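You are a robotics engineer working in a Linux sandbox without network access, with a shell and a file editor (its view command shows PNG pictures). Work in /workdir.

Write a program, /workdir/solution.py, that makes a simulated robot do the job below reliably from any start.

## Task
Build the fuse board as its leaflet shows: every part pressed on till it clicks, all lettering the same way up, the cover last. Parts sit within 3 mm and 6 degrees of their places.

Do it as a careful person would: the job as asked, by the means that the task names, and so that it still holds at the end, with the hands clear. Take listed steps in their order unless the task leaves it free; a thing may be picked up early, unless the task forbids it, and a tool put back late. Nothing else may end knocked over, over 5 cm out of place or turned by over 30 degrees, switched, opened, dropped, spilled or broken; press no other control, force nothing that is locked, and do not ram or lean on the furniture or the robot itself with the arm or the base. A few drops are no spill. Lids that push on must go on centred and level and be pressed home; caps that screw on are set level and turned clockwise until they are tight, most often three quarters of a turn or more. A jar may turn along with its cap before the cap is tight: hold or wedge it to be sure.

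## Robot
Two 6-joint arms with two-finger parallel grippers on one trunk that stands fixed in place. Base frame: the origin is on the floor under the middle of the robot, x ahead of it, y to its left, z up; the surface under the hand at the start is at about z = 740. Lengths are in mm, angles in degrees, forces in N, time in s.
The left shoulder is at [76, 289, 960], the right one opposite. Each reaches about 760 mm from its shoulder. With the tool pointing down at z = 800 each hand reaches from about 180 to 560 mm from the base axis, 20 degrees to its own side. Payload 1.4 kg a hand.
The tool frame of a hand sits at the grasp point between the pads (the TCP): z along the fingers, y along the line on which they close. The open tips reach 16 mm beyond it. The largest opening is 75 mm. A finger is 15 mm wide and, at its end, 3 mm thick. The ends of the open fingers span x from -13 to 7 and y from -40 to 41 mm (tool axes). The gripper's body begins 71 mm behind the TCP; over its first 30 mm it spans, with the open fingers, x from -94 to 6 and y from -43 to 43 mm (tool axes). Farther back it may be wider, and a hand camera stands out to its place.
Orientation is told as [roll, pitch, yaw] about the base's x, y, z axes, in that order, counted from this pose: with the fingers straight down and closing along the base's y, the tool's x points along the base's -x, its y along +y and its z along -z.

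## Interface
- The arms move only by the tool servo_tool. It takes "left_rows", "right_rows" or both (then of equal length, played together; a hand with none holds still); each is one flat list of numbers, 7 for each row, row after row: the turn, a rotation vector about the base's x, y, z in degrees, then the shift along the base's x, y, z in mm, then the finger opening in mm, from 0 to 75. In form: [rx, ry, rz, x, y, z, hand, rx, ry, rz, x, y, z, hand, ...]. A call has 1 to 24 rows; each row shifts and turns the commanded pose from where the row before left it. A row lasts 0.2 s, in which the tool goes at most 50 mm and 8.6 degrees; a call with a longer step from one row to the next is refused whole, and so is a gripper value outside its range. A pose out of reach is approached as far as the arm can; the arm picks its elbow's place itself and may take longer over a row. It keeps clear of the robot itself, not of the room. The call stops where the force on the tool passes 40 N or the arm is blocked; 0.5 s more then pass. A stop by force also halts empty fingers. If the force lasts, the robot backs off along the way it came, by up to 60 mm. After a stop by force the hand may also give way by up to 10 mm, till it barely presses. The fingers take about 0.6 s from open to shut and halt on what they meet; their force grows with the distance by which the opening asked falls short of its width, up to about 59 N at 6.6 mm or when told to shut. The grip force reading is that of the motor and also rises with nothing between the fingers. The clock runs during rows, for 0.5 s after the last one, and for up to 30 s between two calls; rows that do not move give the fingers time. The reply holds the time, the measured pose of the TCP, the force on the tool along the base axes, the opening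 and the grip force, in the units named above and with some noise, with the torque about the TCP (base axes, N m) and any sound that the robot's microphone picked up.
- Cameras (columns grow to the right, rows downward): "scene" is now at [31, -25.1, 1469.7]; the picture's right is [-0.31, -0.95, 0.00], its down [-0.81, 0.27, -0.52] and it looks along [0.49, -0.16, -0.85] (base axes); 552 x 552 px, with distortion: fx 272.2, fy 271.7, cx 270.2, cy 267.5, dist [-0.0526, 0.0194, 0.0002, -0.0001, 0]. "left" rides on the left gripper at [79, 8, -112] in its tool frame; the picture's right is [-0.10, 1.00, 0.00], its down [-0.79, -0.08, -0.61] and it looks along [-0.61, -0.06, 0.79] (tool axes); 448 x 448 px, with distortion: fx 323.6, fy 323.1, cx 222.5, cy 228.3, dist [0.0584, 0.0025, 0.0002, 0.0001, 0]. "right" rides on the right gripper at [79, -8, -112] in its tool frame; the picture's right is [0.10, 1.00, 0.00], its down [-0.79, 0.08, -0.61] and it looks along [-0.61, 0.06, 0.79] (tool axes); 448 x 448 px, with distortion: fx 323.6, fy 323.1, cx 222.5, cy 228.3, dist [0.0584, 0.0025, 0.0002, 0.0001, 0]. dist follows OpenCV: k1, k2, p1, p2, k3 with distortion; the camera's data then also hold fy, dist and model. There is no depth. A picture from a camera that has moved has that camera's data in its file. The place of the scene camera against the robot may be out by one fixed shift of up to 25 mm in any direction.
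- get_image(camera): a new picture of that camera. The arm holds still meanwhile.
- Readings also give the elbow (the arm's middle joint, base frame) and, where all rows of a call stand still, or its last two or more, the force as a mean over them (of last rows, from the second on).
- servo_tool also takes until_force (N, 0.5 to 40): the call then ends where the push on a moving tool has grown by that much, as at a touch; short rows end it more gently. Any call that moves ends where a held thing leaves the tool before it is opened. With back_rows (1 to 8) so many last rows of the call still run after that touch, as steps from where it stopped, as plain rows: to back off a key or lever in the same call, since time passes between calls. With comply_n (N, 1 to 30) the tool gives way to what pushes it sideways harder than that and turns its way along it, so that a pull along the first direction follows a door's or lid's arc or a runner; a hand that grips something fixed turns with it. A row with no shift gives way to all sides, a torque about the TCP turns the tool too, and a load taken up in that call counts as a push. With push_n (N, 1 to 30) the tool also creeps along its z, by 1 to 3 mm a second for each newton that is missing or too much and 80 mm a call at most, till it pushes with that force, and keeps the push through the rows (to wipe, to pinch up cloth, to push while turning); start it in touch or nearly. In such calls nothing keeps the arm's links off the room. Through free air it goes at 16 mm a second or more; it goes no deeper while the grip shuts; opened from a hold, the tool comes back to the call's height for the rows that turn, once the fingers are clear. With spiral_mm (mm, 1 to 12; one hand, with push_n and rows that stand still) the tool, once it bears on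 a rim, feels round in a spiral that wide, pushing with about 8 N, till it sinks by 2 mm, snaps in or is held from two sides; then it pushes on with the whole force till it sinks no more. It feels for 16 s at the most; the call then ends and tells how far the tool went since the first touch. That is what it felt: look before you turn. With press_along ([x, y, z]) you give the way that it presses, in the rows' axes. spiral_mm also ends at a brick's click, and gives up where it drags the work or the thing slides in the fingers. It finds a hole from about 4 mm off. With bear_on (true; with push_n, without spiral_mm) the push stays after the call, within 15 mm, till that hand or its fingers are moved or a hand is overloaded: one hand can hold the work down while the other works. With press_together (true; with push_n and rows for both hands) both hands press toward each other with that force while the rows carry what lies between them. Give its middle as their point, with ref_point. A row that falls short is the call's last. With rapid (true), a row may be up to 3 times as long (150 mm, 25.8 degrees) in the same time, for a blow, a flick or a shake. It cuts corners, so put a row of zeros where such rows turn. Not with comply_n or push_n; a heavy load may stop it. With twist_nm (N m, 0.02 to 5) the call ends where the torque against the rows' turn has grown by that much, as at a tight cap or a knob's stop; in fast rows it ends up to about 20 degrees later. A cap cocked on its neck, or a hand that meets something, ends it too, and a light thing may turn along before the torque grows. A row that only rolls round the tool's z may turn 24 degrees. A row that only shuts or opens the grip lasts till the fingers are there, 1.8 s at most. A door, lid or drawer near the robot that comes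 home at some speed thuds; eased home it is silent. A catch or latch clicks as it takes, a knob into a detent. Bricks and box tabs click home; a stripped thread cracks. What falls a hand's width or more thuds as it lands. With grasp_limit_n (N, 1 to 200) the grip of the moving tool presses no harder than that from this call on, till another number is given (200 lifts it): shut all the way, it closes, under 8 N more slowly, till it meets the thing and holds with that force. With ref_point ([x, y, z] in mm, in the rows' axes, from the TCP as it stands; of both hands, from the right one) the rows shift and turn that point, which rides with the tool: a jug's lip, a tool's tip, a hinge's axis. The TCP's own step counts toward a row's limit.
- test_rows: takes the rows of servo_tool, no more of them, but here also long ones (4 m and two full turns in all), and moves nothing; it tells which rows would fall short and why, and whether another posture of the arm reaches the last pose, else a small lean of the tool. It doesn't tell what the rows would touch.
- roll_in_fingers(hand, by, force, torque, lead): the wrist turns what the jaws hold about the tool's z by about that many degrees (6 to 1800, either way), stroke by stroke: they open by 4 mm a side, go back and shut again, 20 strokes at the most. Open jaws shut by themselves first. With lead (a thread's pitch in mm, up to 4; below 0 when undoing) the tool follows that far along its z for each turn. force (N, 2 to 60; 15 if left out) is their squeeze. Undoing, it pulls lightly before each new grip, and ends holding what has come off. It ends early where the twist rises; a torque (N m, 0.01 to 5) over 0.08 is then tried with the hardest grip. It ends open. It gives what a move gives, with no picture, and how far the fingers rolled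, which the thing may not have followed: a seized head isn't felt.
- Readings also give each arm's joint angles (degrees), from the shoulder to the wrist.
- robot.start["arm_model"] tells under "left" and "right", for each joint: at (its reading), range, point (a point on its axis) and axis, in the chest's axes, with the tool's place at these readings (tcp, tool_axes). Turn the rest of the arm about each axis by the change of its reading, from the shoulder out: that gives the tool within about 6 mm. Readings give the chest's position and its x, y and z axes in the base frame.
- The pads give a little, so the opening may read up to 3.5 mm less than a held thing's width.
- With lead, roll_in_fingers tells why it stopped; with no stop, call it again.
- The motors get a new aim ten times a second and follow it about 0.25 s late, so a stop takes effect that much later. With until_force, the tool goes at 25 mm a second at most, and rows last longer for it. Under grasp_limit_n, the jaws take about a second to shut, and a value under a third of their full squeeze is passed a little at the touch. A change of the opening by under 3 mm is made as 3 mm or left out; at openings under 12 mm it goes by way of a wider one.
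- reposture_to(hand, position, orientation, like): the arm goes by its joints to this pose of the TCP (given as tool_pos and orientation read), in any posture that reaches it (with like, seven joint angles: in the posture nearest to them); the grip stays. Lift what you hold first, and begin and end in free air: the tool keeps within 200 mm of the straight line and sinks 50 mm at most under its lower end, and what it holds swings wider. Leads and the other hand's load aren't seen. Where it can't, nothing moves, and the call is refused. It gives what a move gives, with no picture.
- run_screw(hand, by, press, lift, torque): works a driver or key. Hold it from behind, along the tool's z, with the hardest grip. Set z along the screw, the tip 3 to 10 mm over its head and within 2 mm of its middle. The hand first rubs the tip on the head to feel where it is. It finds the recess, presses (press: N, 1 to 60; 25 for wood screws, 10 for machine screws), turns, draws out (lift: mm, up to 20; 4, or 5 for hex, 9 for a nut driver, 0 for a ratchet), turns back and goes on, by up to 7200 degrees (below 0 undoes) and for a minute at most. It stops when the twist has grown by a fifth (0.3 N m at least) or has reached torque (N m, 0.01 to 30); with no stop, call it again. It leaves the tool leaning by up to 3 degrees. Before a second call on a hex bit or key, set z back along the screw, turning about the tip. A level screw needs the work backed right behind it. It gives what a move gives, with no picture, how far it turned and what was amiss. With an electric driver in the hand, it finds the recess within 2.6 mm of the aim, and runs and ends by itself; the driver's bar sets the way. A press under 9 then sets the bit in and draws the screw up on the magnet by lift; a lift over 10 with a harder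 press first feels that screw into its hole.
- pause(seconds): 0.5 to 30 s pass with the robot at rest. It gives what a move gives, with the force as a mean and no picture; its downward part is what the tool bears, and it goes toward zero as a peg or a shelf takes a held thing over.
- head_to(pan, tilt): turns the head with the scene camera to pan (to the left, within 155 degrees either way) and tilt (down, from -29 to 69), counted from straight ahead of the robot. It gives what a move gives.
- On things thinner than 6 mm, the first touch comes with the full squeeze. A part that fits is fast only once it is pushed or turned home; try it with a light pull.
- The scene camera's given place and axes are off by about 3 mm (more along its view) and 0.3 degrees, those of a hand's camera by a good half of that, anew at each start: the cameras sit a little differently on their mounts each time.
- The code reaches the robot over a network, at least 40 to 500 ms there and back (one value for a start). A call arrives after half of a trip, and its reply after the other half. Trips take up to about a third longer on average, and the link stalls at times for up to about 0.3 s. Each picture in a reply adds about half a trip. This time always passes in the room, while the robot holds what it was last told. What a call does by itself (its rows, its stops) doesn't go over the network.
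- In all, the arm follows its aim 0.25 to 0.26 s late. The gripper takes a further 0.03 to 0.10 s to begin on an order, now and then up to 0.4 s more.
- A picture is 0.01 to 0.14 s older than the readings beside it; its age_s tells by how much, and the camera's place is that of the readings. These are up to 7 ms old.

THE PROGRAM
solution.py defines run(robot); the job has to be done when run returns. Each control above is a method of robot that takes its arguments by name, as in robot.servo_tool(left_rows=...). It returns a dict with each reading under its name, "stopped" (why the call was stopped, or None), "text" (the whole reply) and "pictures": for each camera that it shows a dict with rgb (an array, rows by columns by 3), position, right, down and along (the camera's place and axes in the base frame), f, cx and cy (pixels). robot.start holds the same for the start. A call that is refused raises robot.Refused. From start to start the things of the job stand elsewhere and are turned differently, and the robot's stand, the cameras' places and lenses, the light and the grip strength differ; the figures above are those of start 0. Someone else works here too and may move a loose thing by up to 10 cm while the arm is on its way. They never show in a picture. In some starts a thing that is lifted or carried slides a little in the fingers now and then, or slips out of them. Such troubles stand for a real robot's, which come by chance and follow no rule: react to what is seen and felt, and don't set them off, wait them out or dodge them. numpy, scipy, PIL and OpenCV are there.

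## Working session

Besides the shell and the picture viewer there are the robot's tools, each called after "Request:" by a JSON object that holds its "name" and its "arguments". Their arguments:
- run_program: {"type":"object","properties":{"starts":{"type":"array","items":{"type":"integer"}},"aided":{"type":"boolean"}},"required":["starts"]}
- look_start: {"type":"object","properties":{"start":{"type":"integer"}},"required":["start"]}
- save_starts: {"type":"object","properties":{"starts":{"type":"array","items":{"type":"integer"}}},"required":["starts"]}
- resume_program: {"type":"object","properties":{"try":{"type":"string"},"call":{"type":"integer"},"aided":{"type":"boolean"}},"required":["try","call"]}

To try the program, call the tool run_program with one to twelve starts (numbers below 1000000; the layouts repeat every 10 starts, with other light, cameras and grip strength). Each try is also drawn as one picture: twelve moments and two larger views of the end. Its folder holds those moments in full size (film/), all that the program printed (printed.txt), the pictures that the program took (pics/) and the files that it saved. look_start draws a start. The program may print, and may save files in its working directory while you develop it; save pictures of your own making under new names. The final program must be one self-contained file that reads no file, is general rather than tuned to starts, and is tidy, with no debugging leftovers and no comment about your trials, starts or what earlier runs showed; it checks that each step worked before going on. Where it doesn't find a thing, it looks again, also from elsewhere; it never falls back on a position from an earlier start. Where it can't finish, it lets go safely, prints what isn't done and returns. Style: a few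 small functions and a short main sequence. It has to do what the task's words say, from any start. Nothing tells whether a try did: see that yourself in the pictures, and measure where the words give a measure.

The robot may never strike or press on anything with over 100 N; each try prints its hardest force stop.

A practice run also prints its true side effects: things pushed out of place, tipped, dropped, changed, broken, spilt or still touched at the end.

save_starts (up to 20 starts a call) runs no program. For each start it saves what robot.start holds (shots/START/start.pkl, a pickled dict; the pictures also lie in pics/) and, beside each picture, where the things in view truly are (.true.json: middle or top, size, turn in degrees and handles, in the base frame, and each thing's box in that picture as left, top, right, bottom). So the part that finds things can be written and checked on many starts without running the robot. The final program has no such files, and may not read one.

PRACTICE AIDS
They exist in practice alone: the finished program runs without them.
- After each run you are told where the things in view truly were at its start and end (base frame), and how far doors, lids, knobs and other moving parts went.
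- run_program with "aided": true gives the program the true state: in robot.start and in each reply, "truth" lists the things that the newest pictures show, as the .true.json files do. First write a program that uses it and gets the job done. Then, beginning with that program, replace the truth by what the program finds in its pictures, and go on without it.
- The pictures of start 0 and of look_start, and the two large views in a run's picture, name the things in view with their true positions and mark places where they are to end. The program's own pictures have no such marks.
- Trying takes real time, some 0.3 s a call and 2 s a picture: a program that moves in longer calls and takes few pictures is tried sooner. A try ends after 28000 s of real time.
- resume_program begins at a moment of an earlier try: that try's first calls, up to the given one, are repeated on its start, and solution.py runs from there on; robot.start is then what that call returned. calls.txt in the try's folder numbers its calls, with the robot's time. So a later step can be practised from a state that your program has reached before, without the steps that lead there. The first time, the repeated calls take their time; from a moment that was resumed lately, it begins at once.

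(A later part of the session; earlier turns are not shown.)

```bash
cd /workdir; cat src/b_model.py
```

```text
from a_geom import *
# ---------------------------------------------------------------- models of the things and of the hand

# Log brightness, greenness and warmth, counted from the table's.
COLOURS = dict(table=(0, 0, 0), white=(.4, -.095, 0), back=(-.05, -.11, -.035), rail=(0, -.07, .06),
               black=(-.9, -.1, -.01), grey=(-.25, -.1, -.03), yellow=(0, .22, .5), blue=(-.35, -.14, -.4),
               green=(-.3, .38, -.05), red=(-.45, -.45, .4), brass=(-.1, .1, .38))
NAMES, TINTS = list(COLOURS), np.array(list(COLOURS.values()))
CORNERS = np.array(list(itertools.product((0, 1), repeat=3)))


def box(x, y, z, colour, mirror=''):
    """Boxes from three ranges (a number n stands for -n to n), with their mirror images."""
    spans = np.array([(-s, s) if np.isscalar(s) else s for s in (x, y, z)], float)
    signs = itertools.product(*[(1, -1) if a in mirror else (1,) for a in 'xyz'])
    return [(np.sort(spans * np.array(s)[:, None]), colour) for s in signs]


def shifted(boxes, by):
    return [(spans + np.array(by)[:, None], colour) for spans, colour in boxes]


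def spread(low, high, step):
    counts = np.maximum(1, np.round((high - low) / step)).astype(int)
    ticks = [a + (b - a) * (np.arange(n) + .5) / n for a, b, n in zip(low, high, counts)]
    return np.stack(np.meshgrid(*ticks), -1).reshape(-1, len(low))


def edge_points(low, high, step):
    """Points on a box's edges: each with the edge's direction and the way out of the box."""
    for along, corner in itertools.product(range(3), CORNERS):
        if corner[along] == 0 and high[along] - low[along] >= 4 and (corner | (high - low > .3)).all():
            way, start = np.eye(3)[along], np.where(corner, high, low)
            for p in spread(start + way, start + way * (high[along] - low[along] - 1), step):
                yield p, way, (2 * corner - 1) * (1 - way)


class Shape:
    """A thing's form and colours, made of boxes."""

    def __init__(self, boxes, step):
        self.boxes = boxes
        self.low, self.high = np.array([b[0] for b in boxes]).transpose(2, 0, 1)
        self.colour = np.array([NAMES.index(b[1]) for b in boxes])
        self.bounds = np.array([self.low.min(0), self.high.max(0)])
        self.mid, self.size = self.bounds.mean(0), norm(np.ptp(self.bounds, axis=0))
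        self.corners = np.where(CORNERS, self.high[:, None], self.low[:, None])
        edges = np.array([e for lo, hi in zip(self.low, self.high) for e in edge_points(lo, hi, step)])
        self.points, self.ways, _ = edges[~self.holds(edges[:, 0], -.3)].transpose(1, 0, 2)
        self.rim = np.array([e[0] for e in edge_points(*self.bounds, 20)] + list(np.where(CORNERS, *self.bounds)))

    def holds(self, points, grown=0.0):
        points = points[..., None, :]
        return ((points > self.low - grown) & (points < self.high + grown)).all(-1).any(-1)

    def cast(self, T, rays, shrunk=0.0):
        """Distance, colour and normal where rays from the origin meet the shape at T."""
        eye, ways = inv(T)[:3, 3], rays @ T[:3, :3]
        rate = (1 / np.where(abs(ways) < 1e-9, 1e-9, ways)).T.astype(np.float32)[:, :, None]
        a, b = ((side - eye).T.astype(np.float32)[:, None] * rate for side in (self.low + shrunk, self.high - shrunk))
        near = np.minimum(a, b)
        far = near.max(0)
        far[(far > np.maximum(a, b).min(0)) | (far < 0)] = np.inf
        ray, first = np.arange(len(rays)), far.argmin(1)
        face = near[:, ray, first].argmax(0)
        return far[ray, first], self.colour[first], T[:3, :3].T[face] * -np.sign(rate[face, ray])

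    def resting(self, rest, spots, yaws):
        """Poses with the face that `rest` turns down on the table and the middle over the spots."""
        T = np.tile(np.eye(4), (len(spots), 1, 1))
        T[:, :3, :3] = Rotation.from_rotvec(np.outer(yaws, (0, 0, 1)), degrees=True).as_matrix() @ rest
        T[:, :2, 3] = spots - T[:, :2, :3] @ self.mid
        T[:, 2, 3] = TABLE - (self.corners @ rest[2]).min()
        return T

    def settled(self, T):
        """The resting pose nearest to T."""
        up = np.round(T[2, :3] / abs(T[2, :3]).max() * .51)
        rest = Rotation.align_vectors([(0, 0, 1), (1, 0, 0)], [up, np.roll(up, 1)])[0].as_matrix()
        return self.resting(rest, apply(T, self.mid)[None, :2], [rotvec(T[:3, :3] @ rest.T)[2]])[0]


def back_boxes():
    holder = box(31, (7, 9), (4, 8.9), 'back', 'y') + box((29, 31), 9, (4, 8.9), 'back', 'x')
    lines = [b for x in (-54, -18, 0, 18, 36, 54, 72) for b in shifted(box(.6, (4.4, 8.5), .05, 'grey', 'y'), (x, -54.3, 4.15))]
    return (box(109, 81, (0, 4), 'back') + box((104, 109), 81, (0, 12), 'back', 'x') + box(109, (76, 81), (0, 12), 'back', 'y')
            + box((102.3, 105), 77, (4, 17.3), 'back', 'x') + box(105, (74.3, 77), (4, 17.3), 'back', 'y')
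            + box((91, 100), 19.6, (4, 24), 'back', 'x') + box(91, 12.6, (4, 4.6), 'rail')
            + box(91, (12.6, 17.5), (4, 10.8), 'rail', 'y') + box(90, (-62.8, -45.8), (4, 4.1), 'white') + lines
            + shifted(holder, (-44, 59.2, 0)) + shifted(holder, (44, 59.2, 0)))


def module_boxes(width, colour):
    x = width / 2
    return (box(x, 41, (5, 44), 'white') + box(x, (18, 41), (0, 5), 'white', 'y') + box(x, 22.5, (44, 66), 'white')
            + box(x - 2.7, (-15.5, -3.6), (66, 69), colour) + box(x - 3, (-17.6, -12.7), (69, 76), colour)
            + box(x - 2, (14.2, 20.2), (66, 66.2), colour))


def bar_boxes(colour):
    return box(28, 6, (0, 20), colour) + box(26, 4, (20, 27), 'brass')


def cover_boxes():
    return (box(109, (23.2, 81), (44.5, 47), 'white', 'y') + box((90.4, 109), 81, (44.5, 47), 'white', 'x')
            + box(109, (78.5, 81), (0, 47), 'white', 'y') + box((106.5, 109), 81, (0, 47), 'white', 'x')
            + box(29.2, (50.5, 55.6), (47, 63), 'grey', 'y') + box((99.6, 104.6), 21.3, (47, 63), 'grey', 'x'))


def leaflet_boxes():
    return [b for k in range(10) for b in box(210, (30 * k, 30 * k + 30), (0, 3), 'white')]


# A finger's sections from tip to root: z, x from, x to, thickness (tool axes).
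FINGER = [(17, -6, 6, 3), (11, -10, 6, 4), (5, -14, 7, 5), (-8, -22, 7, 7), (-26, -36, 7, 13), (-46, -52, 7, 21),
          (-66, -66, 7, 30)]
BODY = np.vstack([np.stack(np.meshgrid(*ticks), -1).reshape(-1, 3) for ticks in (
    [(-94, -44, 6), (-45, 0, 45), (-71, -101)], [(-84, -4), (-36, 36), (-140, -190)], [(70, 88), (-18, 18), (-107,)])])


def finger_points(opening):
    """The corners of the fingers' sections: finger, section, corner, xyz."""
    return np.array([[[(x, k * (opening / 2 + y), z) for x in (x0, x1) for y in (0, thick)]
                      for z, x0, x1, thick in FINGER] for k in (-1, 1)], float)


def hand_points(opening):
    return np.vstack([finger_points(opening).reshape(-1, 3), BODY])


class Grasp:
    """A tool pose in a thing's frame, with the fingertips at `centre`."""

    def __init__(self, shape, hold, angle, flip):
        centre, axis, self.width, self.cost = hold
        self.axis, self.angle = axis, angle
        R = {'x': rot(0, 0, 90), 'y': np.eye(3), 'z': rot(90, 0, 0)}[axis] @ rot(0, angle, 0) @ rot(0, 0, flip) @ DOWN
        way, tips = R[:, 2], apply(pose(centre, R), np.array([(-6, 0, 6), (6, 0, 6)]))
        beyond = (tips - np.where(way > 0, shape.bounds[1] - 2, shape.bounds[0] + 2)) / np.where(abs(way) > .1, way, np.inf)
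        self.T = backed(pose(centre, R), 11 + max(0, beyond.max()))
        self.opening = min(75, self.width + 14)
        self.points = apply(self.T, hand_points(self.opening))
        self.clear = not shape.holds(self.points, 1).any()


class Kind:
    """A sort of thing: its shape, the faces it may rest on and the ways to hold it."""

    def __init__(self, name, boxes, step, rests=((0, 0, 0),), holds=(), yaws=range(0, 360, 15)):
        self.name, self.shape, self.yaws = name, Shape(boxes, step), yaws
        self.rests = [rot(*r) for r in rests]
        every = [Grasp(self.shape, h, a, f) for h in holds for a in np.arange(-135, 136, 7.5) for f in (0, 180)]
        self.grasps = [g for g in every if g.clear]


def module(name, width, colour):
    holds = [((0, 0, 57), 'y', 45, 0), ((0, 0, 54), 'x', width, .6), ((0, 33, 22), 'z', 44, 2), ((0, -33, 22), 'z', 44, 2),
             ((0, 28, 32), 'x', width, 1.5), ((0, -28, 32), 'x', width, 1.5)]
    return Kind(name, module_boxes(width, colour), 2, [(0, 0, 0), (0, -90, 0), (0, 90, 0)], holds)


def bar(name, colour):
    return Kind(name, bar_boxes(colour), 1.5, [(0, 0, 0), (90, 0, 0)], [((0, 0, 15), 'x', 56, 0), ((0, 0, 15), 'y', 12, 0),
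                                                          ((0, 0, 13.5), 'z', 27.5, 1)])


BACK = Kind('back', back_boxes(), 4, holds=[((0, 0, 10.5), 'y', 35, 0)])
COVER = Kind('cover', cover_boxes(), 4, holds=[((0, y, 56), 'y', 5, 0) for y in (-53, 53)], yaws=range(0, 180, 10))
LEAFLET = Kind('leaflet', leaflet_boxes(), 12, [(61, 0, 0)], yaws=range(-130, -49, 10))
NEUTRAL, EARTH = bar('blue neutral bar', 'blue'), bar('green earth bar', 'green')
MAIN, FAULT = module('main isolator', 35.6, 'red'), module('fault current breaker', 35.6, 'grey')
B25, B20, B16, B6 = (module(c + ' breaker', 17.6, c) for c in ('yellow', 'blue', 'black', 'green'))

BARS, BREAKERS = (NEUTRAL, EARTH), (B25, B20, B16, B6)
SMALL = (MAIN, FAULT, *BREAKERS, *BARS)

# The leaflet's steps: each part and its place in the back's frame (x along the rail, y toward the holders).
STEPS = [(NEUTRAL, (-44, 59, 3.5)), (EARTH, (44, 59, 3.5)), (MAIN, (-72, 0, 5.3)), (FAULT, (-36, 0, 5.3)),
         (B25, (-9, 0, 5.3)), (B20, (9, 0, 5.3)), (B16, (27, 0, 5.3)), (B16, (45, 0, 5.3)),
         (B6, (63, 0, 5.3)), (B6, (81, 0, 5.3)), (COVER, (0, 0, 12))]


class Thing:
    """A thing on the table. The back carries the parts that are fast on it in its shape."""

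    def __init__(self, kind, T):
        self.kind, self.shape, self.T = kind, kind.shape, T
        self.checked = False

    @property
    def spot(self):
        return apply(self.T, self.shape.mid)[:2]
```

```bash
cd /workdir; cat src/c_vision.py src/d_find.py
```

```text
from b_model import *
# ---------------------------------------------------------------- pictures and fitting a shape to their edges

CONTRAST = np.array([1, 3, 1.5], np.float32)


class View:
    """An undistorted picture as log brightness, greenness and warmth; the hand in it is masked."""

    def __init__(self, picture, tool=None, opening=75):
        self.focal = np.array([picture['f'], picture.get('fy', picture['f'])])
        self.centre, self.size = np.array([picture['cx'], picture['cy']]), np.array(picture['rgb'].shape[1::-1])
        lens = np.vstack([np.column_stack([np.diag(self.focal), self.centre]), (0, 0, 1)])
        source, _ = cv2.initUndistortRectifyMap(lens, np.array(picture.get('dist', np.zeros(5)), float), None, lens,
                                                tuple(self.size), cv2.CV_32FC2)
        rgb = cv2.remap(np.array(picture['rgb']), source, None, cv2.INTER_CUBIC, borderMode=cv2.BORDER_REPLICATE)
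        r, g, b = cv2.split(np.log(np.float32(rgb) + 10))
        self.tints = cv2.merge([.3 * r + .5 * g + .2 * b, g - (r + b) / 2, (r - b) / 2])
        u, _, v = np.linalg.svd(np.column_stack([picture['right'], picture['down'], picture['along']]))
        self.T, self.slopes = pose(picture['position'], u @ v), {}
        free = np.uint8(((source > 3) & (source < self.size - 4)).all(-1))
        if tool is not None:
            free[325:] = 0
            for finger in self.project(tool, finger_points(opening)):
                for sections in zip(finger, finger[1:]):
                    cv2.fillConvexPoly(free, cv2.convexHull(np.int32(np.vstack(sections).round())), 0)
        self.free = cv2.erode(free, np.ones((7, 7), np.uint8)) > 0

    def pixels(self, points):
        return points[..., :2] / np.maximum(points[..., 2:], 1) * self.focal + self.centre

    def project(self, T, points):
        return self.pixels(apply(inv(self.T) @ T, points))

    def rays(self, pixels):
        return unit(np.concatenate([(pixels - self.centre) / self.focal, np.ones(pixels.shape[:-1] + (1,))], -1))

    def spots(self, pixels, height):
        """Where the rays of pixels meet a level."""
        rays = self.rays(pixels) @ self.T[:3, :3].T
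        return self.T[:2, 3] + rays[..., :2] * (height - self.T[2, 3]) / rays[..., 2:]

    def at(self, image, pixels):
        index = np.clip(pixels.round(), 0, self.size - 1).astype(int)
        return image[index[..., 1], index[..., 0]]

    def gradient(self, blur):
        if blur not in self.slopes:
            smooth = np.dstack([cv2.GaussianBlur(self.tints[..., 0], (0, 0), blur),
                                cv2.GaussianBlur(self.tints[..., 1:], (0, 0), max(blur, 1.2))]) * CONTRAST
            self.slopes[blur] = [cv2.Sobel(smooth, -1, *d, scale=max(blur, 1) / 8) * self.free[..., None]
                                 for d in ((1, 0), (0, 1))]
        return self.slopes[blur]


def colour_steps(view, scene, pixels, normals):
    """The change of tint that the shapes should show across pixels, and whether its sign of brightness is sure."""
    rays = view.rays(np.vstack([pixels + .9 * normals, pixels - .9 * normals]))
    depth, colour, facing = np.full(len(rays), 1e4), np.zeros(len(rays), int), np.tile(view.T[2, :3], (len(rays), 1))
    for shape, T in scene:
        hit = shape.cast(T, rays)
        nearer = hit[0] < depth
        depth[nearer], colour[nearer], facing[nearer] = (h[nearer] for h in hit)
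    lit = TINTS[colour] - np.outer(1 - np.clip(facing @ view.T[2, :3], 0, 1), (.6, 0, 0))
    step, gap, turn, outline = (np.subtract(*np.split(a, 2)) for a in (lit * CONTRAST, depth, facing, np.sign(colour)))
    bend = (abs(turn).sum(1) > .5) | (abs(gap) > 4)
    sure = (abs(step[:, 0]) > .4) & (outline == 0)
    step[:, 0] = np.where(sure, step[:, 0], np.where(outline, .4, .3 * bend + abs(step[:, 0])))
    return step, sure


def thinned(index, most):
    return index if len(index) <= most else index[np.linspace(0, len(index) - 1, most).astype(int)]


def ranked(fits):
    return sorted(fits, key=lambda fit: -fit[0])


def bell(steps, width):
    return np.exp(-.5 * (steps / width) ** 2)


class Guess:
    """A pose, and how far it may be off along and about the axes of a frame."""

    def __init__(self, T, frame, doubt):
        self.T, self.frame, self.certainty = T, frame, np.array(doubt, float) ** -2

    def moved(self, change):
        return self.frame @ pose(change[:3], rot(*change[3:])) @ inv(self.frame) @ self.T

    def surprise(self, change):
        return change ** 2 @ self.certainty * .004


class Edges:
    """The points on a shape's edges that a view should show, and the search for them in the picture."""

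    def __init__(self, view, shape, T, others=(), most=600):
        scene = [(s, inv(view.T) @ U) for s, U in [(shape, T), *others]]
        points, ways = apply(scene[0][1], shape.points), shape.ways @ scene[0][1][:3, :3].T
        shown = thinned(np.flatnonzero((points[:, 2] > 30) & view.at(view.free, view.pixels(points))), 5 * most)
        for s, U in scene:
            shown = shown[s.cast(U, unit(points[shown]), .05)[0] > norm(points[shown], axis=1) - .6]
        pixels = view.pixels(points[shown])
        normals = unit(view.pixels(points[shown] + ways[shown]) - pixels)[:, ::-1] * (-1, 1)
        step, sure = colour_steps(view, scene, pixels, normals)
        kept = thinned(np.flatnonzero(norm(step, axis=1) > .15), most)
        self.view, self.points, self.sure = view, shape.points[shown[kept]], sure[kept]
        self.normals, self.step = np.float32(normals[kept]), np.float32(unit(step[kept]))
        # Edges that crowd together, or that run the way of many others, count for less.
        gaps, alike = np.float32(pixels[kept] - pixels[kept, None]), abs(self.normals @ self.normals.T) ** 8
        crowd = (alike * bell(norm(gaps, axis=-1), 5) * bell(np.einsum('ijk,ik->ij', gaps, self.normals), 1.5)).sum(1)
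        weight = np.minimum(norm(step[kept], axis=1), .6 + .5 * norm(step[kept, 1:], axis=1)) * 4 / crowd
        self.vote = weight / np.sqrt(alike @ weight + 5)
        self.vote /= self.vote.sum() + 1

    def place(self, guess, change):
        """The points' pixels under a change of pose, and how fast each part of the change moves them across."""
        pixels, *varied = (self.view.project(guess.moved(change + d), self.points) for d in .01 * np.eye(7, 6, -1))
        return pixels, ((np.array(varied) - pixels) * self.normals).sum(-1) / .01

    def answer(self, pixels, blur):
        """How well, and how strongly, the picture shows each edge at the pixels tried for it."""
        gx, gy = (cv2.remap(g, np.float32(pixels), None, cv2.INTER_LINEAR) for g in self.view.gradient(blur))
        across = gx * self.normals[:, :1, None] + gy * self.normals[:, 1:, None]
        across[~self.sure, :, 0] = abs(across[~self.sure, :, 0])
        strength = np.einsum('ijk,ik->ij', across, self.step)
        return strength / np.sqrt(np.einsum('ijk,ijk->ij', gx, gx) + np.einsum('ijk,ijk->ij', gy, gy) + .0012), strength

    def peaks(self, pixels, reach):
        """Steps across the edges, and the votes of the picture's edges that lie at them."""
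        steps = np.arange(-reach, reach + .1, .5)
        likeness, strength = self.answer(pixels[:, None] + steps[:, None] * self.normals[:, None], .8)
        peak = strength >= cv2.dilate(strength, np.ones((1, 5)))
        return steps, peak * likeness ** 2 * np.sqrt(np.clip(strength / .1, 0, 1.5)) * self.vote[:, None]

    def score(self, T):
        steps, votes = self.peaks(self.view.project(T, self.points), 3)
        return (votes @ bell(steps, .8)).sum()

    def slides(self, guess, span):
        """The likeliest changes of pose, found by sliding the edges over the picture by up to `span` pixels."""
        (pixels, rates), ticks = self.place(guess, np.zeros(6)), np.arange(-span, span + 1, 2.0)
        grid = np.stack(np.meshgrid(ticks, ticks), -1)
        scores = (self.vote @ self.answer(pixels[:, None] + grid.reshape(-1, 2), 2)[0]).reshape(len(ticks), -1)
        tops = scores >= cv2.dilate(scores, np.ones((5, 5)))
        solver = inv(rates @ rates.T + len(pixels) * np.diag(guess.certainty)) @ rates @ self.normals
        return [solver @ slide for slide in grid[tops][np.argsort(-scores[tops])[:3]]]

    def anneal(self, guess, change, reach):
        """The change of pose near the given one that gets the most votes, by a search from coarse to fine."""
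        pixels, rates = self.place(guess, change)
        steps, votes = self.peaks(pixels, 2 * reach)
        rng, tries, rows = np.random.default_rng(0), np.zeros((1, 6)), np.arange(len(votes)) * len(steps)
        for blur in np.geomspace(reach / 2, .6, 8):
            scatter = inv(rates @ rates.T / len(votes) * 4 / blur ** 2 + np.diag(guess.certainty))
            tries = np.vstack([tries, rng.choice(tries, 1200) + rng.multivariate_normal(np.zeros(6), scatter, 1200)])
            soft = votes @ bell(steps - steps[:, None], max(.8, .6 * blur))
            columns = np.clip(2 * (tries @ rates - steps[0]) + .5, 0, len(steps) - 1).astype(int)
            tries = tries[np.argsort(guess.surprise(change + tries) - soft.take(rows + columns).sum(1))[:40]]
        return change + tries[0]

    def refine(self, guess, change):
        """The change of pose after pulling the edges onto the nearest ones in the picture."""
        pixels, rates = self.place(guess, change)
        (steps, votes), more = self.peaks(pixels, 4), np.zeros(6)
        for blur in (1.2, 1, .8, .7, .7, .7):
            pull = 200 * votes * bell(steps - (more @ rates)[:, None], blur)
            more = np.linalg.solve(rates * pull.sum(1) @ rates.T + np.diag(guess.certainty),
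                                   rates @ pull @ steps - guess.certainty * change)
        return change + more


def match(view, shape, guess, span, others=()):
    """The score (about 0.6 if good, under 0.25 if not) and pose of the best fit within `span` pixels of the guess."""
    first, fits = Edges(view, shape, guess.T, others, 250), [(0, guess.T)]
    if len(first.points) >= 12:
        for start in first.slides(guess, span) if span > 10 else [np.zeros(6)]:
            change = first.anneal(guess, start, min(span, 10))
            edges = Edges(view, shape, guess.moved(change), others, 500)
            if len(edges.points) >= 12:
                change = edges.refine(guess, edges.anneal(guess, change, 4))
                fits.append((edges.score(guess.moved(change)) - guess.surprise(change), guess.moved(change)))
    return ranked(fits)[0]
from c_vision import *
# ---------------------------------------------------------------- finding things by their colours


class Paint:
    """For each colour, how much more each pixel of a view looks like it than like the bare table."""

    def __init__(self, view):
        tints = cv2.GaussianBlur(view.tints, (0, 0), .6)
        light, green, warm = cv2.split(tints)
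        plain = tints[view.free & (light > 3.8) & (abs(green - .1) < .04) & (abs(warm) < .2)]
        if len(plain) < 1000:
            raise Trouble('the table is not in view')
        tints -= np.float32([np.percentile(plain[:, 0], 75), *np.median(plain[:, 1:], 0)])
        maps = []
        for tint in np.float32(TINTS):
            darker, hue = tint[0] - tints[..., 0], tint[1:]
            share = np.clip(tints[..., 1:] @ hue / (hue @ hue + 1e-6), .55, 1.3)
            off = (tints[..., 1:] - share[..., None] * hue) / (np.float32((.025, .06)) + .1 * norm(hue))
            maps.append(bell(norm(off, axis=-1), 1) * bell(np.maximum(darker / 1.1, -darker / .35), 1))
        self.view, self.table = view, maps[0] > .25
        self.maps = (np.array(maps) - maps[0]) * view.free
        self.maps[0] = (np.minimum(3 * maps[0], 1.5) - .5) * view.free
        self.taken, self.top = np.zeros((2, *self.table.shape), np.uint8)
        lit = cv2.morphologyEx(np.uint8((maps[0] > .6) & (tints[..., 0] > -.4)), cv2.MORPH_OPEN, np.ones((5, 5)))
        outlines = cv2.findContours(lit, cv2.RETR_EXTERNAL, cv2.CHAIN_APPROX_SIMPLE)[0]
        cv2.fillConvexPoly(self.top, cv2.convexHull(max(outlines, key=cv2.contourArea)), 1)
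        self.shaded = tints[..., 0] < -.9

    def claim(self, shape, T):
        """Takes the pixels of a thing that is known out of the search."""
        for corners in self.view.project(T, shape.corners):
            cv2.fillConvexPoly(self.taken, cv2.convexHull(np.int32(corners.round())), 1)
        self.maps[:, self.taken > 0] = 0

    def slide(self, shape, T, span, fine, evenness=.4):
        """The best score and pose of a shape that is shifted over the table by up to `span`."""
        view = self.view
        outline = view.project(T, shape.rim)
        low, high = outline.min(0), outline.max(0)
        pitch = max(1, np.sqrt(np.prod(high - low)) / fine)
        ring = 1 + fine // 14
        grid = np.stack(np.meshgrid(*(np.arange(a - ring * pitch, b + ring * pitch, pitch) for a, b in zip(low, high))), -1)
        depth, colour, _ = shape.cast(inv(view.T) @ T, view.rays(grid.reshape(-1, 2)))
        inside = np.isfinite(depth)
        around = cv2.dilate(np.uint8(inside).reshape(grid.shape[:2]), np.ones((2 * ring + 1,) * 2)).ravel() > inside
        colour, used = colour * inside, inside | around
        weight = np.where(inside, (np.bincount(colour)[colour] + 8.0) ** -evenness, 0)
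        weight = (.7 * weight / (weight.sum() + 1e-9) + .3 * around / (around.sum() + 1))[used]
        middle, ticks = apply(T, shape.mid), np.linspace(-span, span, 2 * int(np.ceil(span * fine / shape.size)) + 1)
        shifts = np.stack(np.meshgrid(ticks, ticks, [0]), -1).reshape(-1, 3)
        slides = view.project(pose(middle), shifts) - view.project(pose(), middle)
        places = np.int32(grid.reshape(-1, 2)[used].round())[:, None] + np.int32(slides.round())
        columns, rows = (np.clip(places[..., k], 0, view.size[k] - 1) for k in (0, 1))
        scores = weight @ self.maps.take((colour[used, None] * view.size[1] + rows) * view.size[0] + columns)
        return scores.max(), pose(shifts[scores.argmax()]) @ T

    def search(self, kind, spot, span):
        """Scores and poses of a kind near a spot: for each face it may rest on and each yaw that does well."""
        found, spots = [], np.tile(spot, (len(kind.yaws), 1))
        for rest in kind.rests:
            tries = [self.slide(kind.shape, T, span, 14) for T in kind.shape.resting(rest, spots, kind.yaws)]
            scores = np.array([score for score, _ in tries])
            tops = np.flatnonzero((scores >= np.roll(scores, 1)) & (scores >= np.roll(scores, -1)))
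            found += [tries[k] for k in tops[np.argsort(-scores[tops])[:2]]]
        return found

    def polish(self, shape, T):
        middle = apply(T, shape.mid)
        turned = (nudged(T, np.r_[0, 0, 0, 0, 0, turn], middle) for turn in (-8, -4, 0, 4, 8))
        return ranked(self.slide(shape, U, shape.size / 12, 30) for U in turned)[0]


def find(paint, kind):
    """The score and pose of a big thing in the head camera's picture."""
    spots = spread(np.array([170, -640]), np.array([850, 330]), 150)
    found = [fit for spot in spots for fit in paint.search(kind, spot, 80)]
    found = [paint.polish(kind.shape, T) for _, T in ranked(found)[:6]]
    return paint.polish(kind.shape, ranked(found)[0][1])


def blobs(paint):
    """Spots on the table where the head camera's picture shows something small, the likeliest first."""
    loose = np.float32(~paint.table & (paint.taken == 0))
    likely = cv2.GaussianBlur(paint.maps[1:].max(0) * loose * paint.top, (0, 0), 3) - cv2.GaussianBlur(loose, (0, 0), 16)
    rows, columns = np.nonzero((likely >= cv2.dilate(likely, np.ones((9, 9)))) & (likely > .12))
    spots = paint.view.spots(np.column_stack([columns, rows]), TABLE + 25)
    outside = np.maximum(0, norm(spots - (400, -170), axis=1) - 400)
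    return [spot for _, spot in ranked(zip(likely[rows, columns] - outside / 200, spots)) if norm(spot - (400, -170)) < 600]


def identify(view, kinds, spot, span, known=()):
    """The score, pose and kind of the thing that a hand's camera shows near a spot, other than the known ones."""
    paint, fits = Paint(view), [(0, None, None)]
    found = [(*paint.polish(kind.shape, T), kind) for kind in kinds for _, T in ranked(paint.search(kind, spot, span))[:3]]
    found = [fit for fit in found if all(norm(Thing(fit[2], fit[1]).spot - other.spot) > 22 for other in known)]
    for rough, T, kind in found:
        if rough > ranked(found)[0][0] - .2:
            edges, T = match(view, kind.shape, Guess(T, pose(apply(T, kind.shape.mid)), (10, 10, 7, 2.5, 2.5, 4)), 8)
            fallen = kind in BREAKERS and T[2, 2] < .5
            fits.append(((edges + paint.slide(kind.shape, T, 0, 80, .85)[0]) / 2 - .08 * fallen, T, kind))
    return ranked(fits)[0]
```

```bash
cd /workdir; cat src/d_plan.py src/e_arm.py
```

```text
from b_model import *
# ---------------------------------------------------------------- planning

CELL, MAP_START, MAP_SIZE = 4.0, np.array([-200.0, -1000.0]), (300, 500)
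SIDES = ('right', 'left')
LOOK_FROM = 75
MOVE_COST = 6


def cells(points):
    index = np.clip((points[..., :2] - MAP_START) / CELL + .5, 0, np.array(MAP_SIZE) - 1).astype(int)
    return index[..., 0], index[..., 1]


def disc(radius):
    return cv2.getStructuringElement(cv2.MORPH_ELLIPSE, (2 * int(radius / CELL) + 1,) * 2)


class Ground:
    """How high the things on the table stand, and how much bare table there is around each spot."""

    def __init__(self, things, bare):
        tops = np.zeros(MAP_SIZE, np.float32)
        for corners in sorted((c for t in things for c in apply(t.T, t.shape.corners)), key=lambda c: c[:, 2].max()):
            outline = cv2.convexHull(np.int32(np.column_stack(cells(corners)[::-1])))
            cv2.fillConvexPoly(tops, outline, float(corners[:, 2].max() - TABLE + 6))
        self.room = cv2.distanceTransform(np.uint8(bare & (tops == 0)), cv2.DIST_L2, 5) * CELL
        self.tops = {margin: cv2.dilate(tops, disc(margin)) + TABLE for margin in (4, 16)}

    def clearance(self, points, margin):
        return (points[..., 2] - self.tops[margin][cells(points)]).min(-1)


def lifted(side, T, height):
    """Joint angles on the way straight up from T, with the tool leaning outward as far as the reach calls for."""
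    across = np.cross(unit((T[:3, 3] - SHOULDER[side]) * (1, 1, 0)), (0, 0, 1))
    shares = np.linspace(0, 1, int(height / 25) + 2)
    for lean in range(0, 60, 6):
        tools = [nudged(T, k * np.r_[0, 0, height, lean * across], T[:3, 3]) for k in shares]
        path = joints_for(side, np.array(tools))
        if leeway(path).min() >= min(3, leeway(path[0]) - 1):
            break
    return path


def route(side, start, goal, points, ground):
    """Joint angles that lead up, across and down, with the given points of the tool clear of the ground."""
    floors = [apply(T, points)[:, 2].min() for T in (start, goal)]
    for level in np.arange(min(floors), TABLE + 300, 15):
        up, down = (lifted(side, T, max(0, level - floor)) for T, floor in zip((start, goal), floors))
        if np.isfinite(up).all() and np.isfinite(down).all():
            count = int(max(abs(down[-1] - up[-1]) / (4, 4, 4, 7, 7, 8))) + 2
            tools = np.array([tool_at(side, q) for q in np.linspace(up[-1], down[-1], 3 * count)])
            if ground.clearance(apply(tools, points), 16).min() > 12:
                return np.vstack([up[1:], np.linspace(up[-1], down[-1], count), down[::-1]])
    raise Trouble(f'the {side} arm finds no clear way')


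def viewpoints(point, distance, ground):
    """Arms and tool poses from which a hand's camera sees a point, the handiest first."""
    turns = np.array(list(itertools.product(range(0, 360, 15), range(-40, 41, 10), range(-40, 41, 10))))
    tools = np.tile(pose(point), (len(turns), 1, 1))
    tools[:, :3, :3] = Rotation.from_euler('ZYX', turns, degrees=True).as_matrix() @ DOWN
    tools = tools @ pose((15, 0, -distance))
    steep = unit(apply(tools, np.array([(79, 0, -112)]))[:, 0] - point)[:, 2]
    clear = ground.clearance(apply(tools, hand_points(75)), 16) > 20
    free = np.array([leeway(joints_for(side, tools)) for side in SIDES])
    far = np.array([[norm(point - SHOULDER[side])] for side in SIDES])
    costs = np.where(clear & (free > 4), 15 * (1 - steep) + np.maximum(0, 1 - free / 35) ** 2 * 3 + far / 150, np.inf)
    order = np.argsort(costs, None)[:np.isfinite(costs).sum()]
    return [(SIDES[k // len(tools)], tools[k % len(tools)]) for k in order]


def grasp_costs(kind, poses, ground):
    """How awkward each grasp is, by pose, arm and grasp; inf where it can't be done."""
    grasps = np.array([g.T for g in kind.grasps])
    points = np.array([g.points for g in kind.grasps])
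    lean = np.degrees(np.arccos(np.clip(-poses[:, 2, :3] @ grasps[:, :3, 2].T, -1, 1)))
    costs = np.full((len(poses), 2, len(grasps)), np.inf)
    p, g = np.nonzero(lean < 61)
    tools = poses[p] @ grasps[g]
    for arm, side in enumerate(SIDES):
        free = np.minimum(leeway(joints_for(side, tools)), leeway(joints_for(side, backed(tools, LOOK_FROM))) + 2)
        costs[p, arm, g] = np.where(free > 4, (lean[p, g] / 35) ** 2 + np.maximum(0, 1 - free / 20) ** 2 * 5, np.inf)
    p, g = np.nonzero(np.isfinite(costs).any(1))
    for part in np.array_split(np.arange(len(p)), len(p) // 4000 + 1):
        hand = apply(poses[p[part]], points[g[part]])
        hand[:, -len(BODY):, 2] -= 8
        way = (poses[p[part], :3, :3] @ grasps[g[part], :3, 2:3]).transpose(0, 2, 1)
        hand = np.concatenate([hand - k * way for k in (0, 35, LOOK_FROM)], 1)
        cost = np.where(ground.clearance(hand, 4) > 0, 3.0 * (ground.clearance(hand, 16) <= 0), np.inf)
        costs[p[part], :, g[part]] += cost[:, None]
    return costs + [g.cost for g in kind.grasps]


def places(kind, ground, rests, count=1500):
    """Random free places to put a thing down, and a cost for how cramped each is."""
    rng = np.random.default_rng(0)
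    poses = np.vstack([kind.shape.resting(rest, rng.uniform((220, -560), (560, 200), (20 * count, 2)),
                                          rng.uniform(0, 360, 20 * count)) for rest in rests])
    poses = rng.permutation(poses[ground.room[cells(poses[:, :3, :3] @ kind.shape.mid + poses[:, :3, 3])] > 20])
    room = ground.room[cells(apply(poses, kind.shape.rim))].min(1)
    return poses[room > 14][:count], np.maximum(0, (40 - room[room > 14][:count]) / 15) ** 2


def fit_cost(kind, grasp, seat):
    """How well a grasp suits pressing the part on: upright, clear of its neighbour, the camera over the board."""
    inward = grasp.T[:2, 0] @ seat[:2] < 0
    if abs(grasp.angle) > 23 or grasp.axis != 'y' and kind not in BARS or grasp.axis == 'z':
        return np.inf
    if kind in BREAKERS and (grasp.points[grasp.points[:, 2] < 72, 0] < -11).any():
        return np.inf
    return (grasp.angle / 12) ** 2 + (grasp.axis == 'x') + (not inward)


def plan(thing, ground, goals, goal_costs):
    """The first move of the cheapest way to a goal: cost, side, grasp, the pose to go to, and whether it is a goal."""
    kind = thing.kind
    spots, cramped = places(kind, ground, kind.rests)
    cramped = cramped + norm(spots[:, :2, 3] - thing.spot, axis=1) / 400 + MOVE_COST
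    start, stops = grasp_costs(kind, thing.T[None], ground)[0], grasp_costs(kind, spots, ground)
    ends = goal_costs
    for _ in range(3):
        onward = (stops + ends.min(0)).min((1, 2)) + cramped
        ends = np.concatenate([goal_costs, stops + onward[:, None, None]])
    end, arm, grasp = np.unravel_index((start + ends).argmin(), ends.shape)
    return ((start + ends).min(), SIDES[arm], kind.grasps[grasp], np.vstack([goals, spots])[end], end < len(goals))


def plan_fit(thing, ground, board, seat):
    kind = thing.kind
    goals = np.array([board.T @ pose(seat, rot(0, 0, turn)) for turn in ((0, 180) if kind is COVER else (0,))])
    costs = grasp_costs(kind, goals, Ground([], np.zeros(MAP_SIZE, bool)))
    return plan(thing, ground, goals, costs + [fit_cost(kind, g, np.array(seat)) for g in kind.grasps])


def unhandy(poses):
    """How badly the back lies for the right arm, which does best with the rail across its reach."""
    out = poses[..., :2, 3] - SHOULDER['right'][:2]
    askew = np.degrees(np.arcsin(np.clip((unit(out) * poses[..., :2, 0]).sum(-1), -1, 1)))
    return ((norm(out, axis=-1) - 410) / 35) ** 2 + (askew / 11) ** 2


def plan_back(board, ground):
    """A move that brings the back to a handier place, or None if it lies well enough."""
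    goals, cramped = places(BACK, ground, BACK.rests, 5000)
    turn = np.degrees(np.arccos(np.clip(goals[:, :2, 0] @ board.T[:2, 0], -1, 1)))
    costs = unhandy(goals) + cramped + norm(goals[:, :2, 3] - board.spot, axis=1) / 50 + turn / 90
    costs = grasp_costs(BACK, goals, ground) + grasp_costs(BACK, board.T[None], ground) + costs[:, None, None]
    if not costs.size or costs.min() + 3 > unhandy(board.T):
        return None
    goal, arm, grasp = np.unravel_index(costs.argmin(), costs.shape)
    return SIDES[arm], BACK.grasps[grasp], goals[goal]
from c_vision import *
from d_plan import *
# ---------------------------------------------------------------- moving an arm

PARK = {'left': pose((240, 450, 1000), rot(0, 0, 30) @ DOWN), 'right': pose((240, -450, 1000), rot(0, 0, -30) @ DOWN)}
STIFFNESS = np.radians([80e3, 83e3, 76e3, 10e3, 10e3, 10e3])
JOINTS = np.arange(6)


class Arm:
    """An arm with soft joints. Each joint is aimed past its goal by the lag that its friction causes."""

    def __init__(self, robot, side):
        self.robot, self.side, self.opening, self.held, self.moves = robot, side, 75.0, None, 0
        self.lag = np.array([(-.4, -2, -1.15, -1.07, -1.3, -1.05), (.4, 1.5, .55, 1.07, 1.17, 1.05)])
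        self.note(robot.start)
        self.reset()

    def note(self, reply):
        turn = Rotation.from_euler('xyz', reply[self.side + '_orientation'], degrees=True)
        self.T = pose(reply[self.side + '_tool_pos'], turn.as_matrix() @ DOWN)
        self.q, self.width = joints_for(self.side, self.T), reply[self.side + '_width']
        self.reply = reply

    def reset(self):
        """Makes the commanded pose known by sending the arm to where it is."""
        self.aim = self.q
        self.note(self.robot.reposture_to(hand=self.side, position=list(self.reply[self.side + '_tool_pos']),
                                          orientation=list(self.reply[self.side + '_orientation'])))

    def send(self, aims):
        """Runs the command through the given joint angles, and returns what was heard and told."""
        rows, told, aims = [], '', np.clip(aims, LOW + .5, HIGH - .5)
        for A, B in itertools.pairwise(tool_at(self.side, q) for q in [self.aim, *aims]):
            count = int(max(np.divide(apart(A, B), (48, 8.3)))) + 1
            rows += [[*rotvec(B[:3, :3] @ A[:3, :3].T) / count, *(B - A)[:3, 3] / count, self.opening]] * count
        for first in range(0, len(rows), 24):
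            self.note(self.robot.servo_tool(**{self.side + '_rows': np.ravel(rows[first:first + 24]).tolist()}))
            told += self.reply['text']
            if self.reply['stopped']:
                self.aim = self.q
                raise Trouble(f'the {self.side} arm stopped: {self.reply["stopped"]}')
        self.aim = aims[-1]
        return told

    def follow(self, path, learn=True):
        """Moves the joints along a path; in free air the lags are learnt from where they end."""
        at, aim, aims, way = self.q, self.aim, [], np.zeros(6)
        for q in path:
            moving = abs(q - at) > .06
            turning = moving & (np.sign(q - at) != way)
            way = np.where(moving, np.sign(q - at), way)
            lag = self.lag[np.int32(way > 0), JOINTS]
            if not aims:
                aims.append(np.where(turning, at + .8 * lag, aim))
            at, aim = np.where(moving, q, at), np.where(moving, q + lag, aim)
            aims.append(aim)
        told = self.send(aims + [aim])
        if learn:
            self.moves += 1
            self.lag[np.int32(way > 0), JOINTS] += np.clip(at - self.q, -1, 1) * abs(way) * (.2 + .6 / self.moves)
        return told

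    def straight(self, T, step):
        count = int(max(np.divide(apart(self.T, T), (step, step / 3)))) + 1
        path = joints_for(self.side, np.array([between(self.T, T, k / count) for k in range(1, count + 1)]))
        if leeway(path).min() < -1:
            raise Trouble(f'the {self.side} arm does not reach there')
        return path

    def line(self, T, step=12, learn=True):
        return self.follow(self.straight(T, step), learn)

    def travel(self, T, ground):
        """Goes to a pose by the lowest way that clears the things on the table."""
        points = hand_points(self.opening)
        if self.held:
            points = np.vstack([points, apply(self.held[1], self.held[0].shape.rim)])
        self.follow(route(self.side, self.T, T, points, ground))

    def grip(self, opening):
        self.opening = opening
        return self.send([self.aim] * 2)

    def torque_shift(self, force, point):
        """How far to aim the joints past where they are to push with a force at a point."""
        frames = np.array(chain(self.side, self.q)[:6])
        axes = np.einsum('ijk,ik->ij', frames[:, :3, :3], AXES) * SENSE[self.side][:, None]
        return np.cross(axes, point - frames[:, :3, 3]) @ force / STIFFNESS

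    def look(self):
        return View(self.robot.get_image(camera=self.side)['pictures'][self.side], self.T, self.width)
```

```bash
cd /workdir; cat dev/truth.py dev/gather.py dev/show.py; cat dev/tscene.py; cat tplan.py; ls runs; ls runs/016*; cat solution.py | tail -5
```

```text
from b_model import *
KIND={'fuse board back':BACK,'fuse board cover':COVER,'blue neutral bar':NEUTRAL,'green earth bar':EARTH,'main isolator':MAIN,'fault current breaker':FAULT,'yellow lever breaker':B25,'blue lever breaker':B20,'black lever breaker':B16,'green lever breaker':B6,'fuse board leaflet':LEAFLET}
np.set_printoptions(precision=1,suppress=True,linewidth=170)
def true_pose(k,o):
    rest=np.eye(3);yaw=o['yaw']
    if o['tilt']>60:
        if k in(NEUTRAL,EARTH):rest=rot(90,0,0)
        else:rest=rot(0,-90,0);yaw+=180
    return k.shape.resting(rest,np.array([o['centre'][:2]]),[yaw])[0]
def true_things(truth):
    return [Thing(KIND[o['name']],true_pose(KIND[o['name']],o)) for o in truth if o['name'] in KIND]
def yaw_of(T): return np.degrees(np.arctan2(T[1,0],T[0,0]))
def six(T): return np.r_[T[:3,3],rotvec(T[:3,:3])]
import pickle
def run(robot):
    log=[]
    arms={s:Arm(robot,s) for s in SIDES}
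    none=np.zeros(MAP_SIZE,bool)
    for a in arms.values(): a.travel(PARK[a.side],Ground([],none))
    robot.head_to(pan=-15,tilt=55)
    r=robot.get_image(camera='scene');log.append(dict(cam='scene',pic=r['pictures']['scene'],truth=r['truth']))
    things=true_things(r['truth']);ground=Ground(things,none);last=None
    rng=np.random.default_rng(int(r['pictures']['scene']['f']*100))
    pass
    try:
      for t in sorted(things,key=lambda t:t.spot[1]):
        if t.kind is LEAFLET: continue
        side,T=viewpoints(apply(t.T,t.shape.mid)+np.r_[rng.normal(0,12,2),0],170 if t.kind in(BACK,COVER) else 110,ground)[0]
        if last and last!=side: arms[last].travel(PARK[last],ground)
        a=arms[side];last=side
        a.travel(T,ground)
        pass
        r=robot.get_image(camera=side);log.append(dict(cam=side,pic=r['pictures'][side],truth=r['truth'],tool=a.T,width=a.width,kind=t.kind.name,T=t.T))
      for a in arms.values(): pass
    finally: pickle.dump(log,open('log.pkl','wb'))
import sys;sys.path[:0]=['/workdir/src','/workdir/dev']
import glob,pickle,time,json
from c_vision import *
from truth import *
def picture(v,k=1.5,gamma=.75):
    L,g,w=np.moveaxis(v.tints,-1,0)
    b=L-.5*g-.8*w-.0*g; b=L-.5*g-1.1*w; r=b+2*w; gr=g+(r+b)/2
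    im=(255*((np.exp(np.dstack([b,gr,r]))-10).clip(0,255)/255)**gamma).astype(np.uint8)
    return cv2.resize(im,None,fx=k,fy=k,interpolation=cv2.INTER_CUBIC)
def draw(v,items,k=1.5,crop=None,text='',flip=True,mask=False,at=None):
    im=picture(v,k);pts=[]
    if mask:
        cs,_=cv2.findContours(cv2.resize(np.uint8(v.free),None,fx=k,fy=k,interpolation=cv2.INTER_NEAREST),cv2.RETR_LIST,cv2.CHAIN_APPROX_NONE);cv2.drawContours(im,cs,-1,(255,128,0),1)
    for n,it in enumerate(items):
        sh,T=it[:2];E=Edges(v,sh,T,[o[:2] for j,o in enumerate(items) if j!=n] if len(items)<3 else [],most=1500)
        uv=(v.project(T,E.points)+.5)*k-.5;pts.append(uv)
        for p,su in zip(uv,E.sure):cv2.circle(im,tuple(np.int32(p*16)),8,it[2] if len(it)>2 else (0,0,255) if su else (255,0,255),-1,cv2.LINE_AA,4)
    if crop:
        p=np.vstack(pts) if pts else [];c=(p.min(0)+p.max(0))/2 if len(p) else v.size*k/2
        if at is not None:c=np.array(at)*k
        im=cv2.getRectSubPix(im,(crop,crop) if np.isscalar(crop) else crop,(float(int(c[0])),float(int(c[1]))))
    if flip and v.size[0]==448: im=im[::-1,::-1].copy()
    cv2.putText(im,text,(3,12),0,.42,(0,255,255),1)
    return im
def sheet(ims,cols,name='/workdir/m.png'):
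    H=max(i.shape[0] for i in ims);W=max(i.shape[1] for i in ims)
    ims=[cv2.copyMakeBorder(i,0,H-i.shape[0],0,W-i.shape[1],0) for i in ims]
    while len(ims)%cols: ims.append(np.zeros_like(ims[0]))
    cv2.imwrite(name,np.vstack([np.hstack(ims[i:i+cols]) for i in range(0,len(ims),cols)]))
def gathered(s):
    return pickle.load(open(glob.glob(f'/workdir/runs/01[56]_start{s}/log.pkl')[0],'rb'))
def view_of(e): return View(e['pic'],e.get('tool'),e.get('width',75))
def old_views(run):
    L=pickle.load(open(f'/workdir/runs/{run}/log.pkl','rb'));out=[]
    for e in L:
        if 'pic' in e and e['cam']!='scene':
            s=e['cam'];T=pose(e['r'][s+'_tool_pos'],Rotation.from_euler('xyz',e['r'][s+'_orientation'],degrees=True).as_matrix()@DOWN)
            v=View(e['pic'],T,e['r'][s+'_width']);v.e=e;v.tool=T;out.append(v)
    return out
from show import *
from d_find import *
shifts=pickle.load(open('/workdir/dev/shifts.pkl','rb'));ims=[]
for s in range(20,30):
    e=gathered(s)[0];v=view_of(e);t0=time.time();P=Paint(v);F=[];line='';th=true_things(e['truth'])
    for k in (LEAFLET,COVER,BACK):
        sc,T=find(P,k);P.claim(k.shape,T);F.append(Thing(k,T));line+=' %.2f'%sc
        for t in th:
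            if t.kind is k: line+='(%d,%d)'%(norm(t.spot-F[-1].spot),(yaw_of(t.T)-yaw_of(T)+90)%(180 if k is COVER else 360)-90)
    line+=' %.1fs'%(time.time()-t0)
    v.T=pose(shifts[s])@v.T;left=[t for t in th if t.kind in SMALL]
    for n in range(16):
        if not left:break
        B=blobs(P)
        if not B: line+=' none';break
        t=min(left,key=lambda t:norm(t.spot-B[0]));d=norm(t.spot-B[0]);line+=' %d'%d
        if abs(t.spot-B[0]).max()<38: left.remove(t);P.claim(t.shape,t.T)
        else: line+='!%s'%B[0].round();P.claim(Shape(box(25,25,25,'white'),30),pose((*B[0],TABLE+25)))
    print(s,line,[t.kind.name for t in left])
    im=picture(v,1);im[P.top==0]//=3;im[(P.top>0)&~P.table&~P.shaded&(cv2.dilate(P.taken,np.ones((7,7)))==0)]=(0,0,255);ims.append(im[110:440])
sheet([ims[k] for k in (0,1,3,4,5,7)],3)
import sys;sys.path.insert(0,'/workdir/src')
import time;t0=time.time()
from d_plan import *
import json,glob,pickle
print('import',time.time()-t0,[len(k.grasps) for k in (BACK,COVER,NEUTRAL,MAIN,B6)])
KIND={'fuse board back':BACK,'fuse board cover':COVER,'blue neutral bar':NEUTRAL,'green earth bar':EARTH,'main isolator':MAIN,'fault current breaker':FAULT,'yellow lever breaker':B25,'blue lever breaker':B20,'black lever breaker':B16,'green lever breaker':B6,'fuse board leaflet':LEAFLET}
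def true_pose(k,o):
    rest=np.eye(3);yaw=o['yaw']
    if o['tilt']>60:
        if k in(NEUTRAL,EARTH):rest=rot(90,0,0)
        else:rest=rot(0,-90,0);yaw+=180
    return k.shape.resting(rest,np.array([o['centre'][:2]]),[yaw])[0]
def layout(s):
    out={}
    for f in glob.glob(f'/workdir/shots/{s%10}/pics/*.true.json')+glob.glob(f'/workdir/shots/{s%10+10}/pics/*.true.json'):
        for o in json.load(open(f))['things']:
            if o['name'] in KIND: out[o['name'],round(o['centre'][0]/8),round(o['centre'][1]/8)]=o
    return [Thing(KIND[o['name']],true_pose(KIND[o['name']],o)) for o in out.values()]
def yaw(T): return np.degrees(np.arctan2(T[1,0],T[0,0]))
if __name__=='__main__':
  for s in map(int,sys.argv[1:]):
    things=layout(s)
    gx,gy=np.meshgrid(*[MAP_START[i]+CELL*np.arange(MAP_SIZE[i]) for i in(0,1)],indexing='ij')
    cover=[t for t in things if t.kind is COVER][0]
    bare=(gx>cover.spot[0]-105)&(gy>-570)&(gy<250)&(gx<800)
    board=[t for t in things if t.kind is BACK][0]
    print('== layout',s,len(things),[ (t.spot.round(),round(yaw(t.T))) for t in things if t.kind is LEAFLET],'unhandy %.1f'%unhandy(board.T))
    t0=time.time();m=plan_back(board,Ground([t for t in things if t is not board],bare))
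    if m: print('  back',board.spot,round(yaw(board.T)),'->',m[2][:2,3].round(),round(yaw(m[2])),m[0],m[1].angle,'unhandy %.1f'%unhandy(m[2]),'%.1fs'%(time.time()-t0));board.T=m[2]
    for kind,seat in STEPS:
        line='';t0=time.time()
        for n in range(5):
            c=[(plan_fit(t,Ground([o for o in things if o is not t],bare),board,seat),t) for t in sorted([t for t in things if t.kind is kind],key=lambda t:norm(t.spot-(60,-300)))[:1]]
            (cost,side,g,T,done),t=min(c,key=lambda o:o[0][0])
            lean=lambda T:np.degrees(np.arccos(-(T@g.T)[2,2].clip(-1,1)))
            if n==0:line='%s %.1f:'%(t.spot.round(),cost)
            line+=' [%s %s%+.0f %.0f/%.0f%s]'%(side[0],g.axis,g.angle,lean(t.T),lean(T),'' if done else ' to %d,%d'%tuple(T[:2,3]))
            t.T=T
            if done or not np.isfinite(cost):break
        things.remove(t);board.shape=Shape(board.shape.boxes+shifted(kind.shape.boxes,seat),30)
        if n>1 or not np.isfinite(cost) or kind in(NEUTRAL,EARTH,MAIN,FAULT) or 'x' in line: print('  %-8s'%kind.name[:8],line,'%.1fs'%(time.time()-t0))
002_start1
003_start0
004_start0
005_start4
006_start0
007_start4
008_start12
008_start4
008_start7
009_start4
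010_start4
011_start4
012_start4
013_start4
014_start4
015_start20
015_start21
016_start22
016_start23
016_start24
016_start25
016_start26
016_start27
016_start28
016_start29
runs/016_start22:
calls.txt
film
film.png
log.pkl
pics
printed.txt
solution.py

runs/016_start23:
calls.txt
film
film.png
log.pkl
pics
printed.txt
solution.py

runs/016_start24:
calls.txt
film
film.png
log.pkl
pics
printed.txt
solution.py

runs/016_start25:
calls.txt
film
film.png
log.pkl
pics
printed.txt
solution.py

runs/016_start26:
calls.txt
film
film.png
log.pkl
pics
printed.txt
solution.py

runs/016_start27:
calls.txt
film
film.png
log.pkl
pics
printed.txt
solution.py

runs/016_start28:
calls.txt
film
film.png
log.pkl
pics
printed.txt
solution.py

runs/016_start29:
calls.txt
film
film.png
log.pkl
pics
printed.txt
solution.py
        a.travel(T,ground)
        pass
        r=robot.get_image(camera=side);log.append(dict(cam=side,pic=r['pictures'][side],truth=r['truth'],tool=a.T,width=a.width,kind=t.kind.name,T=t.T))
      for a in arms.values(): pass
    finally: pickle.dump(log,open('log.pkl','wb'))
```

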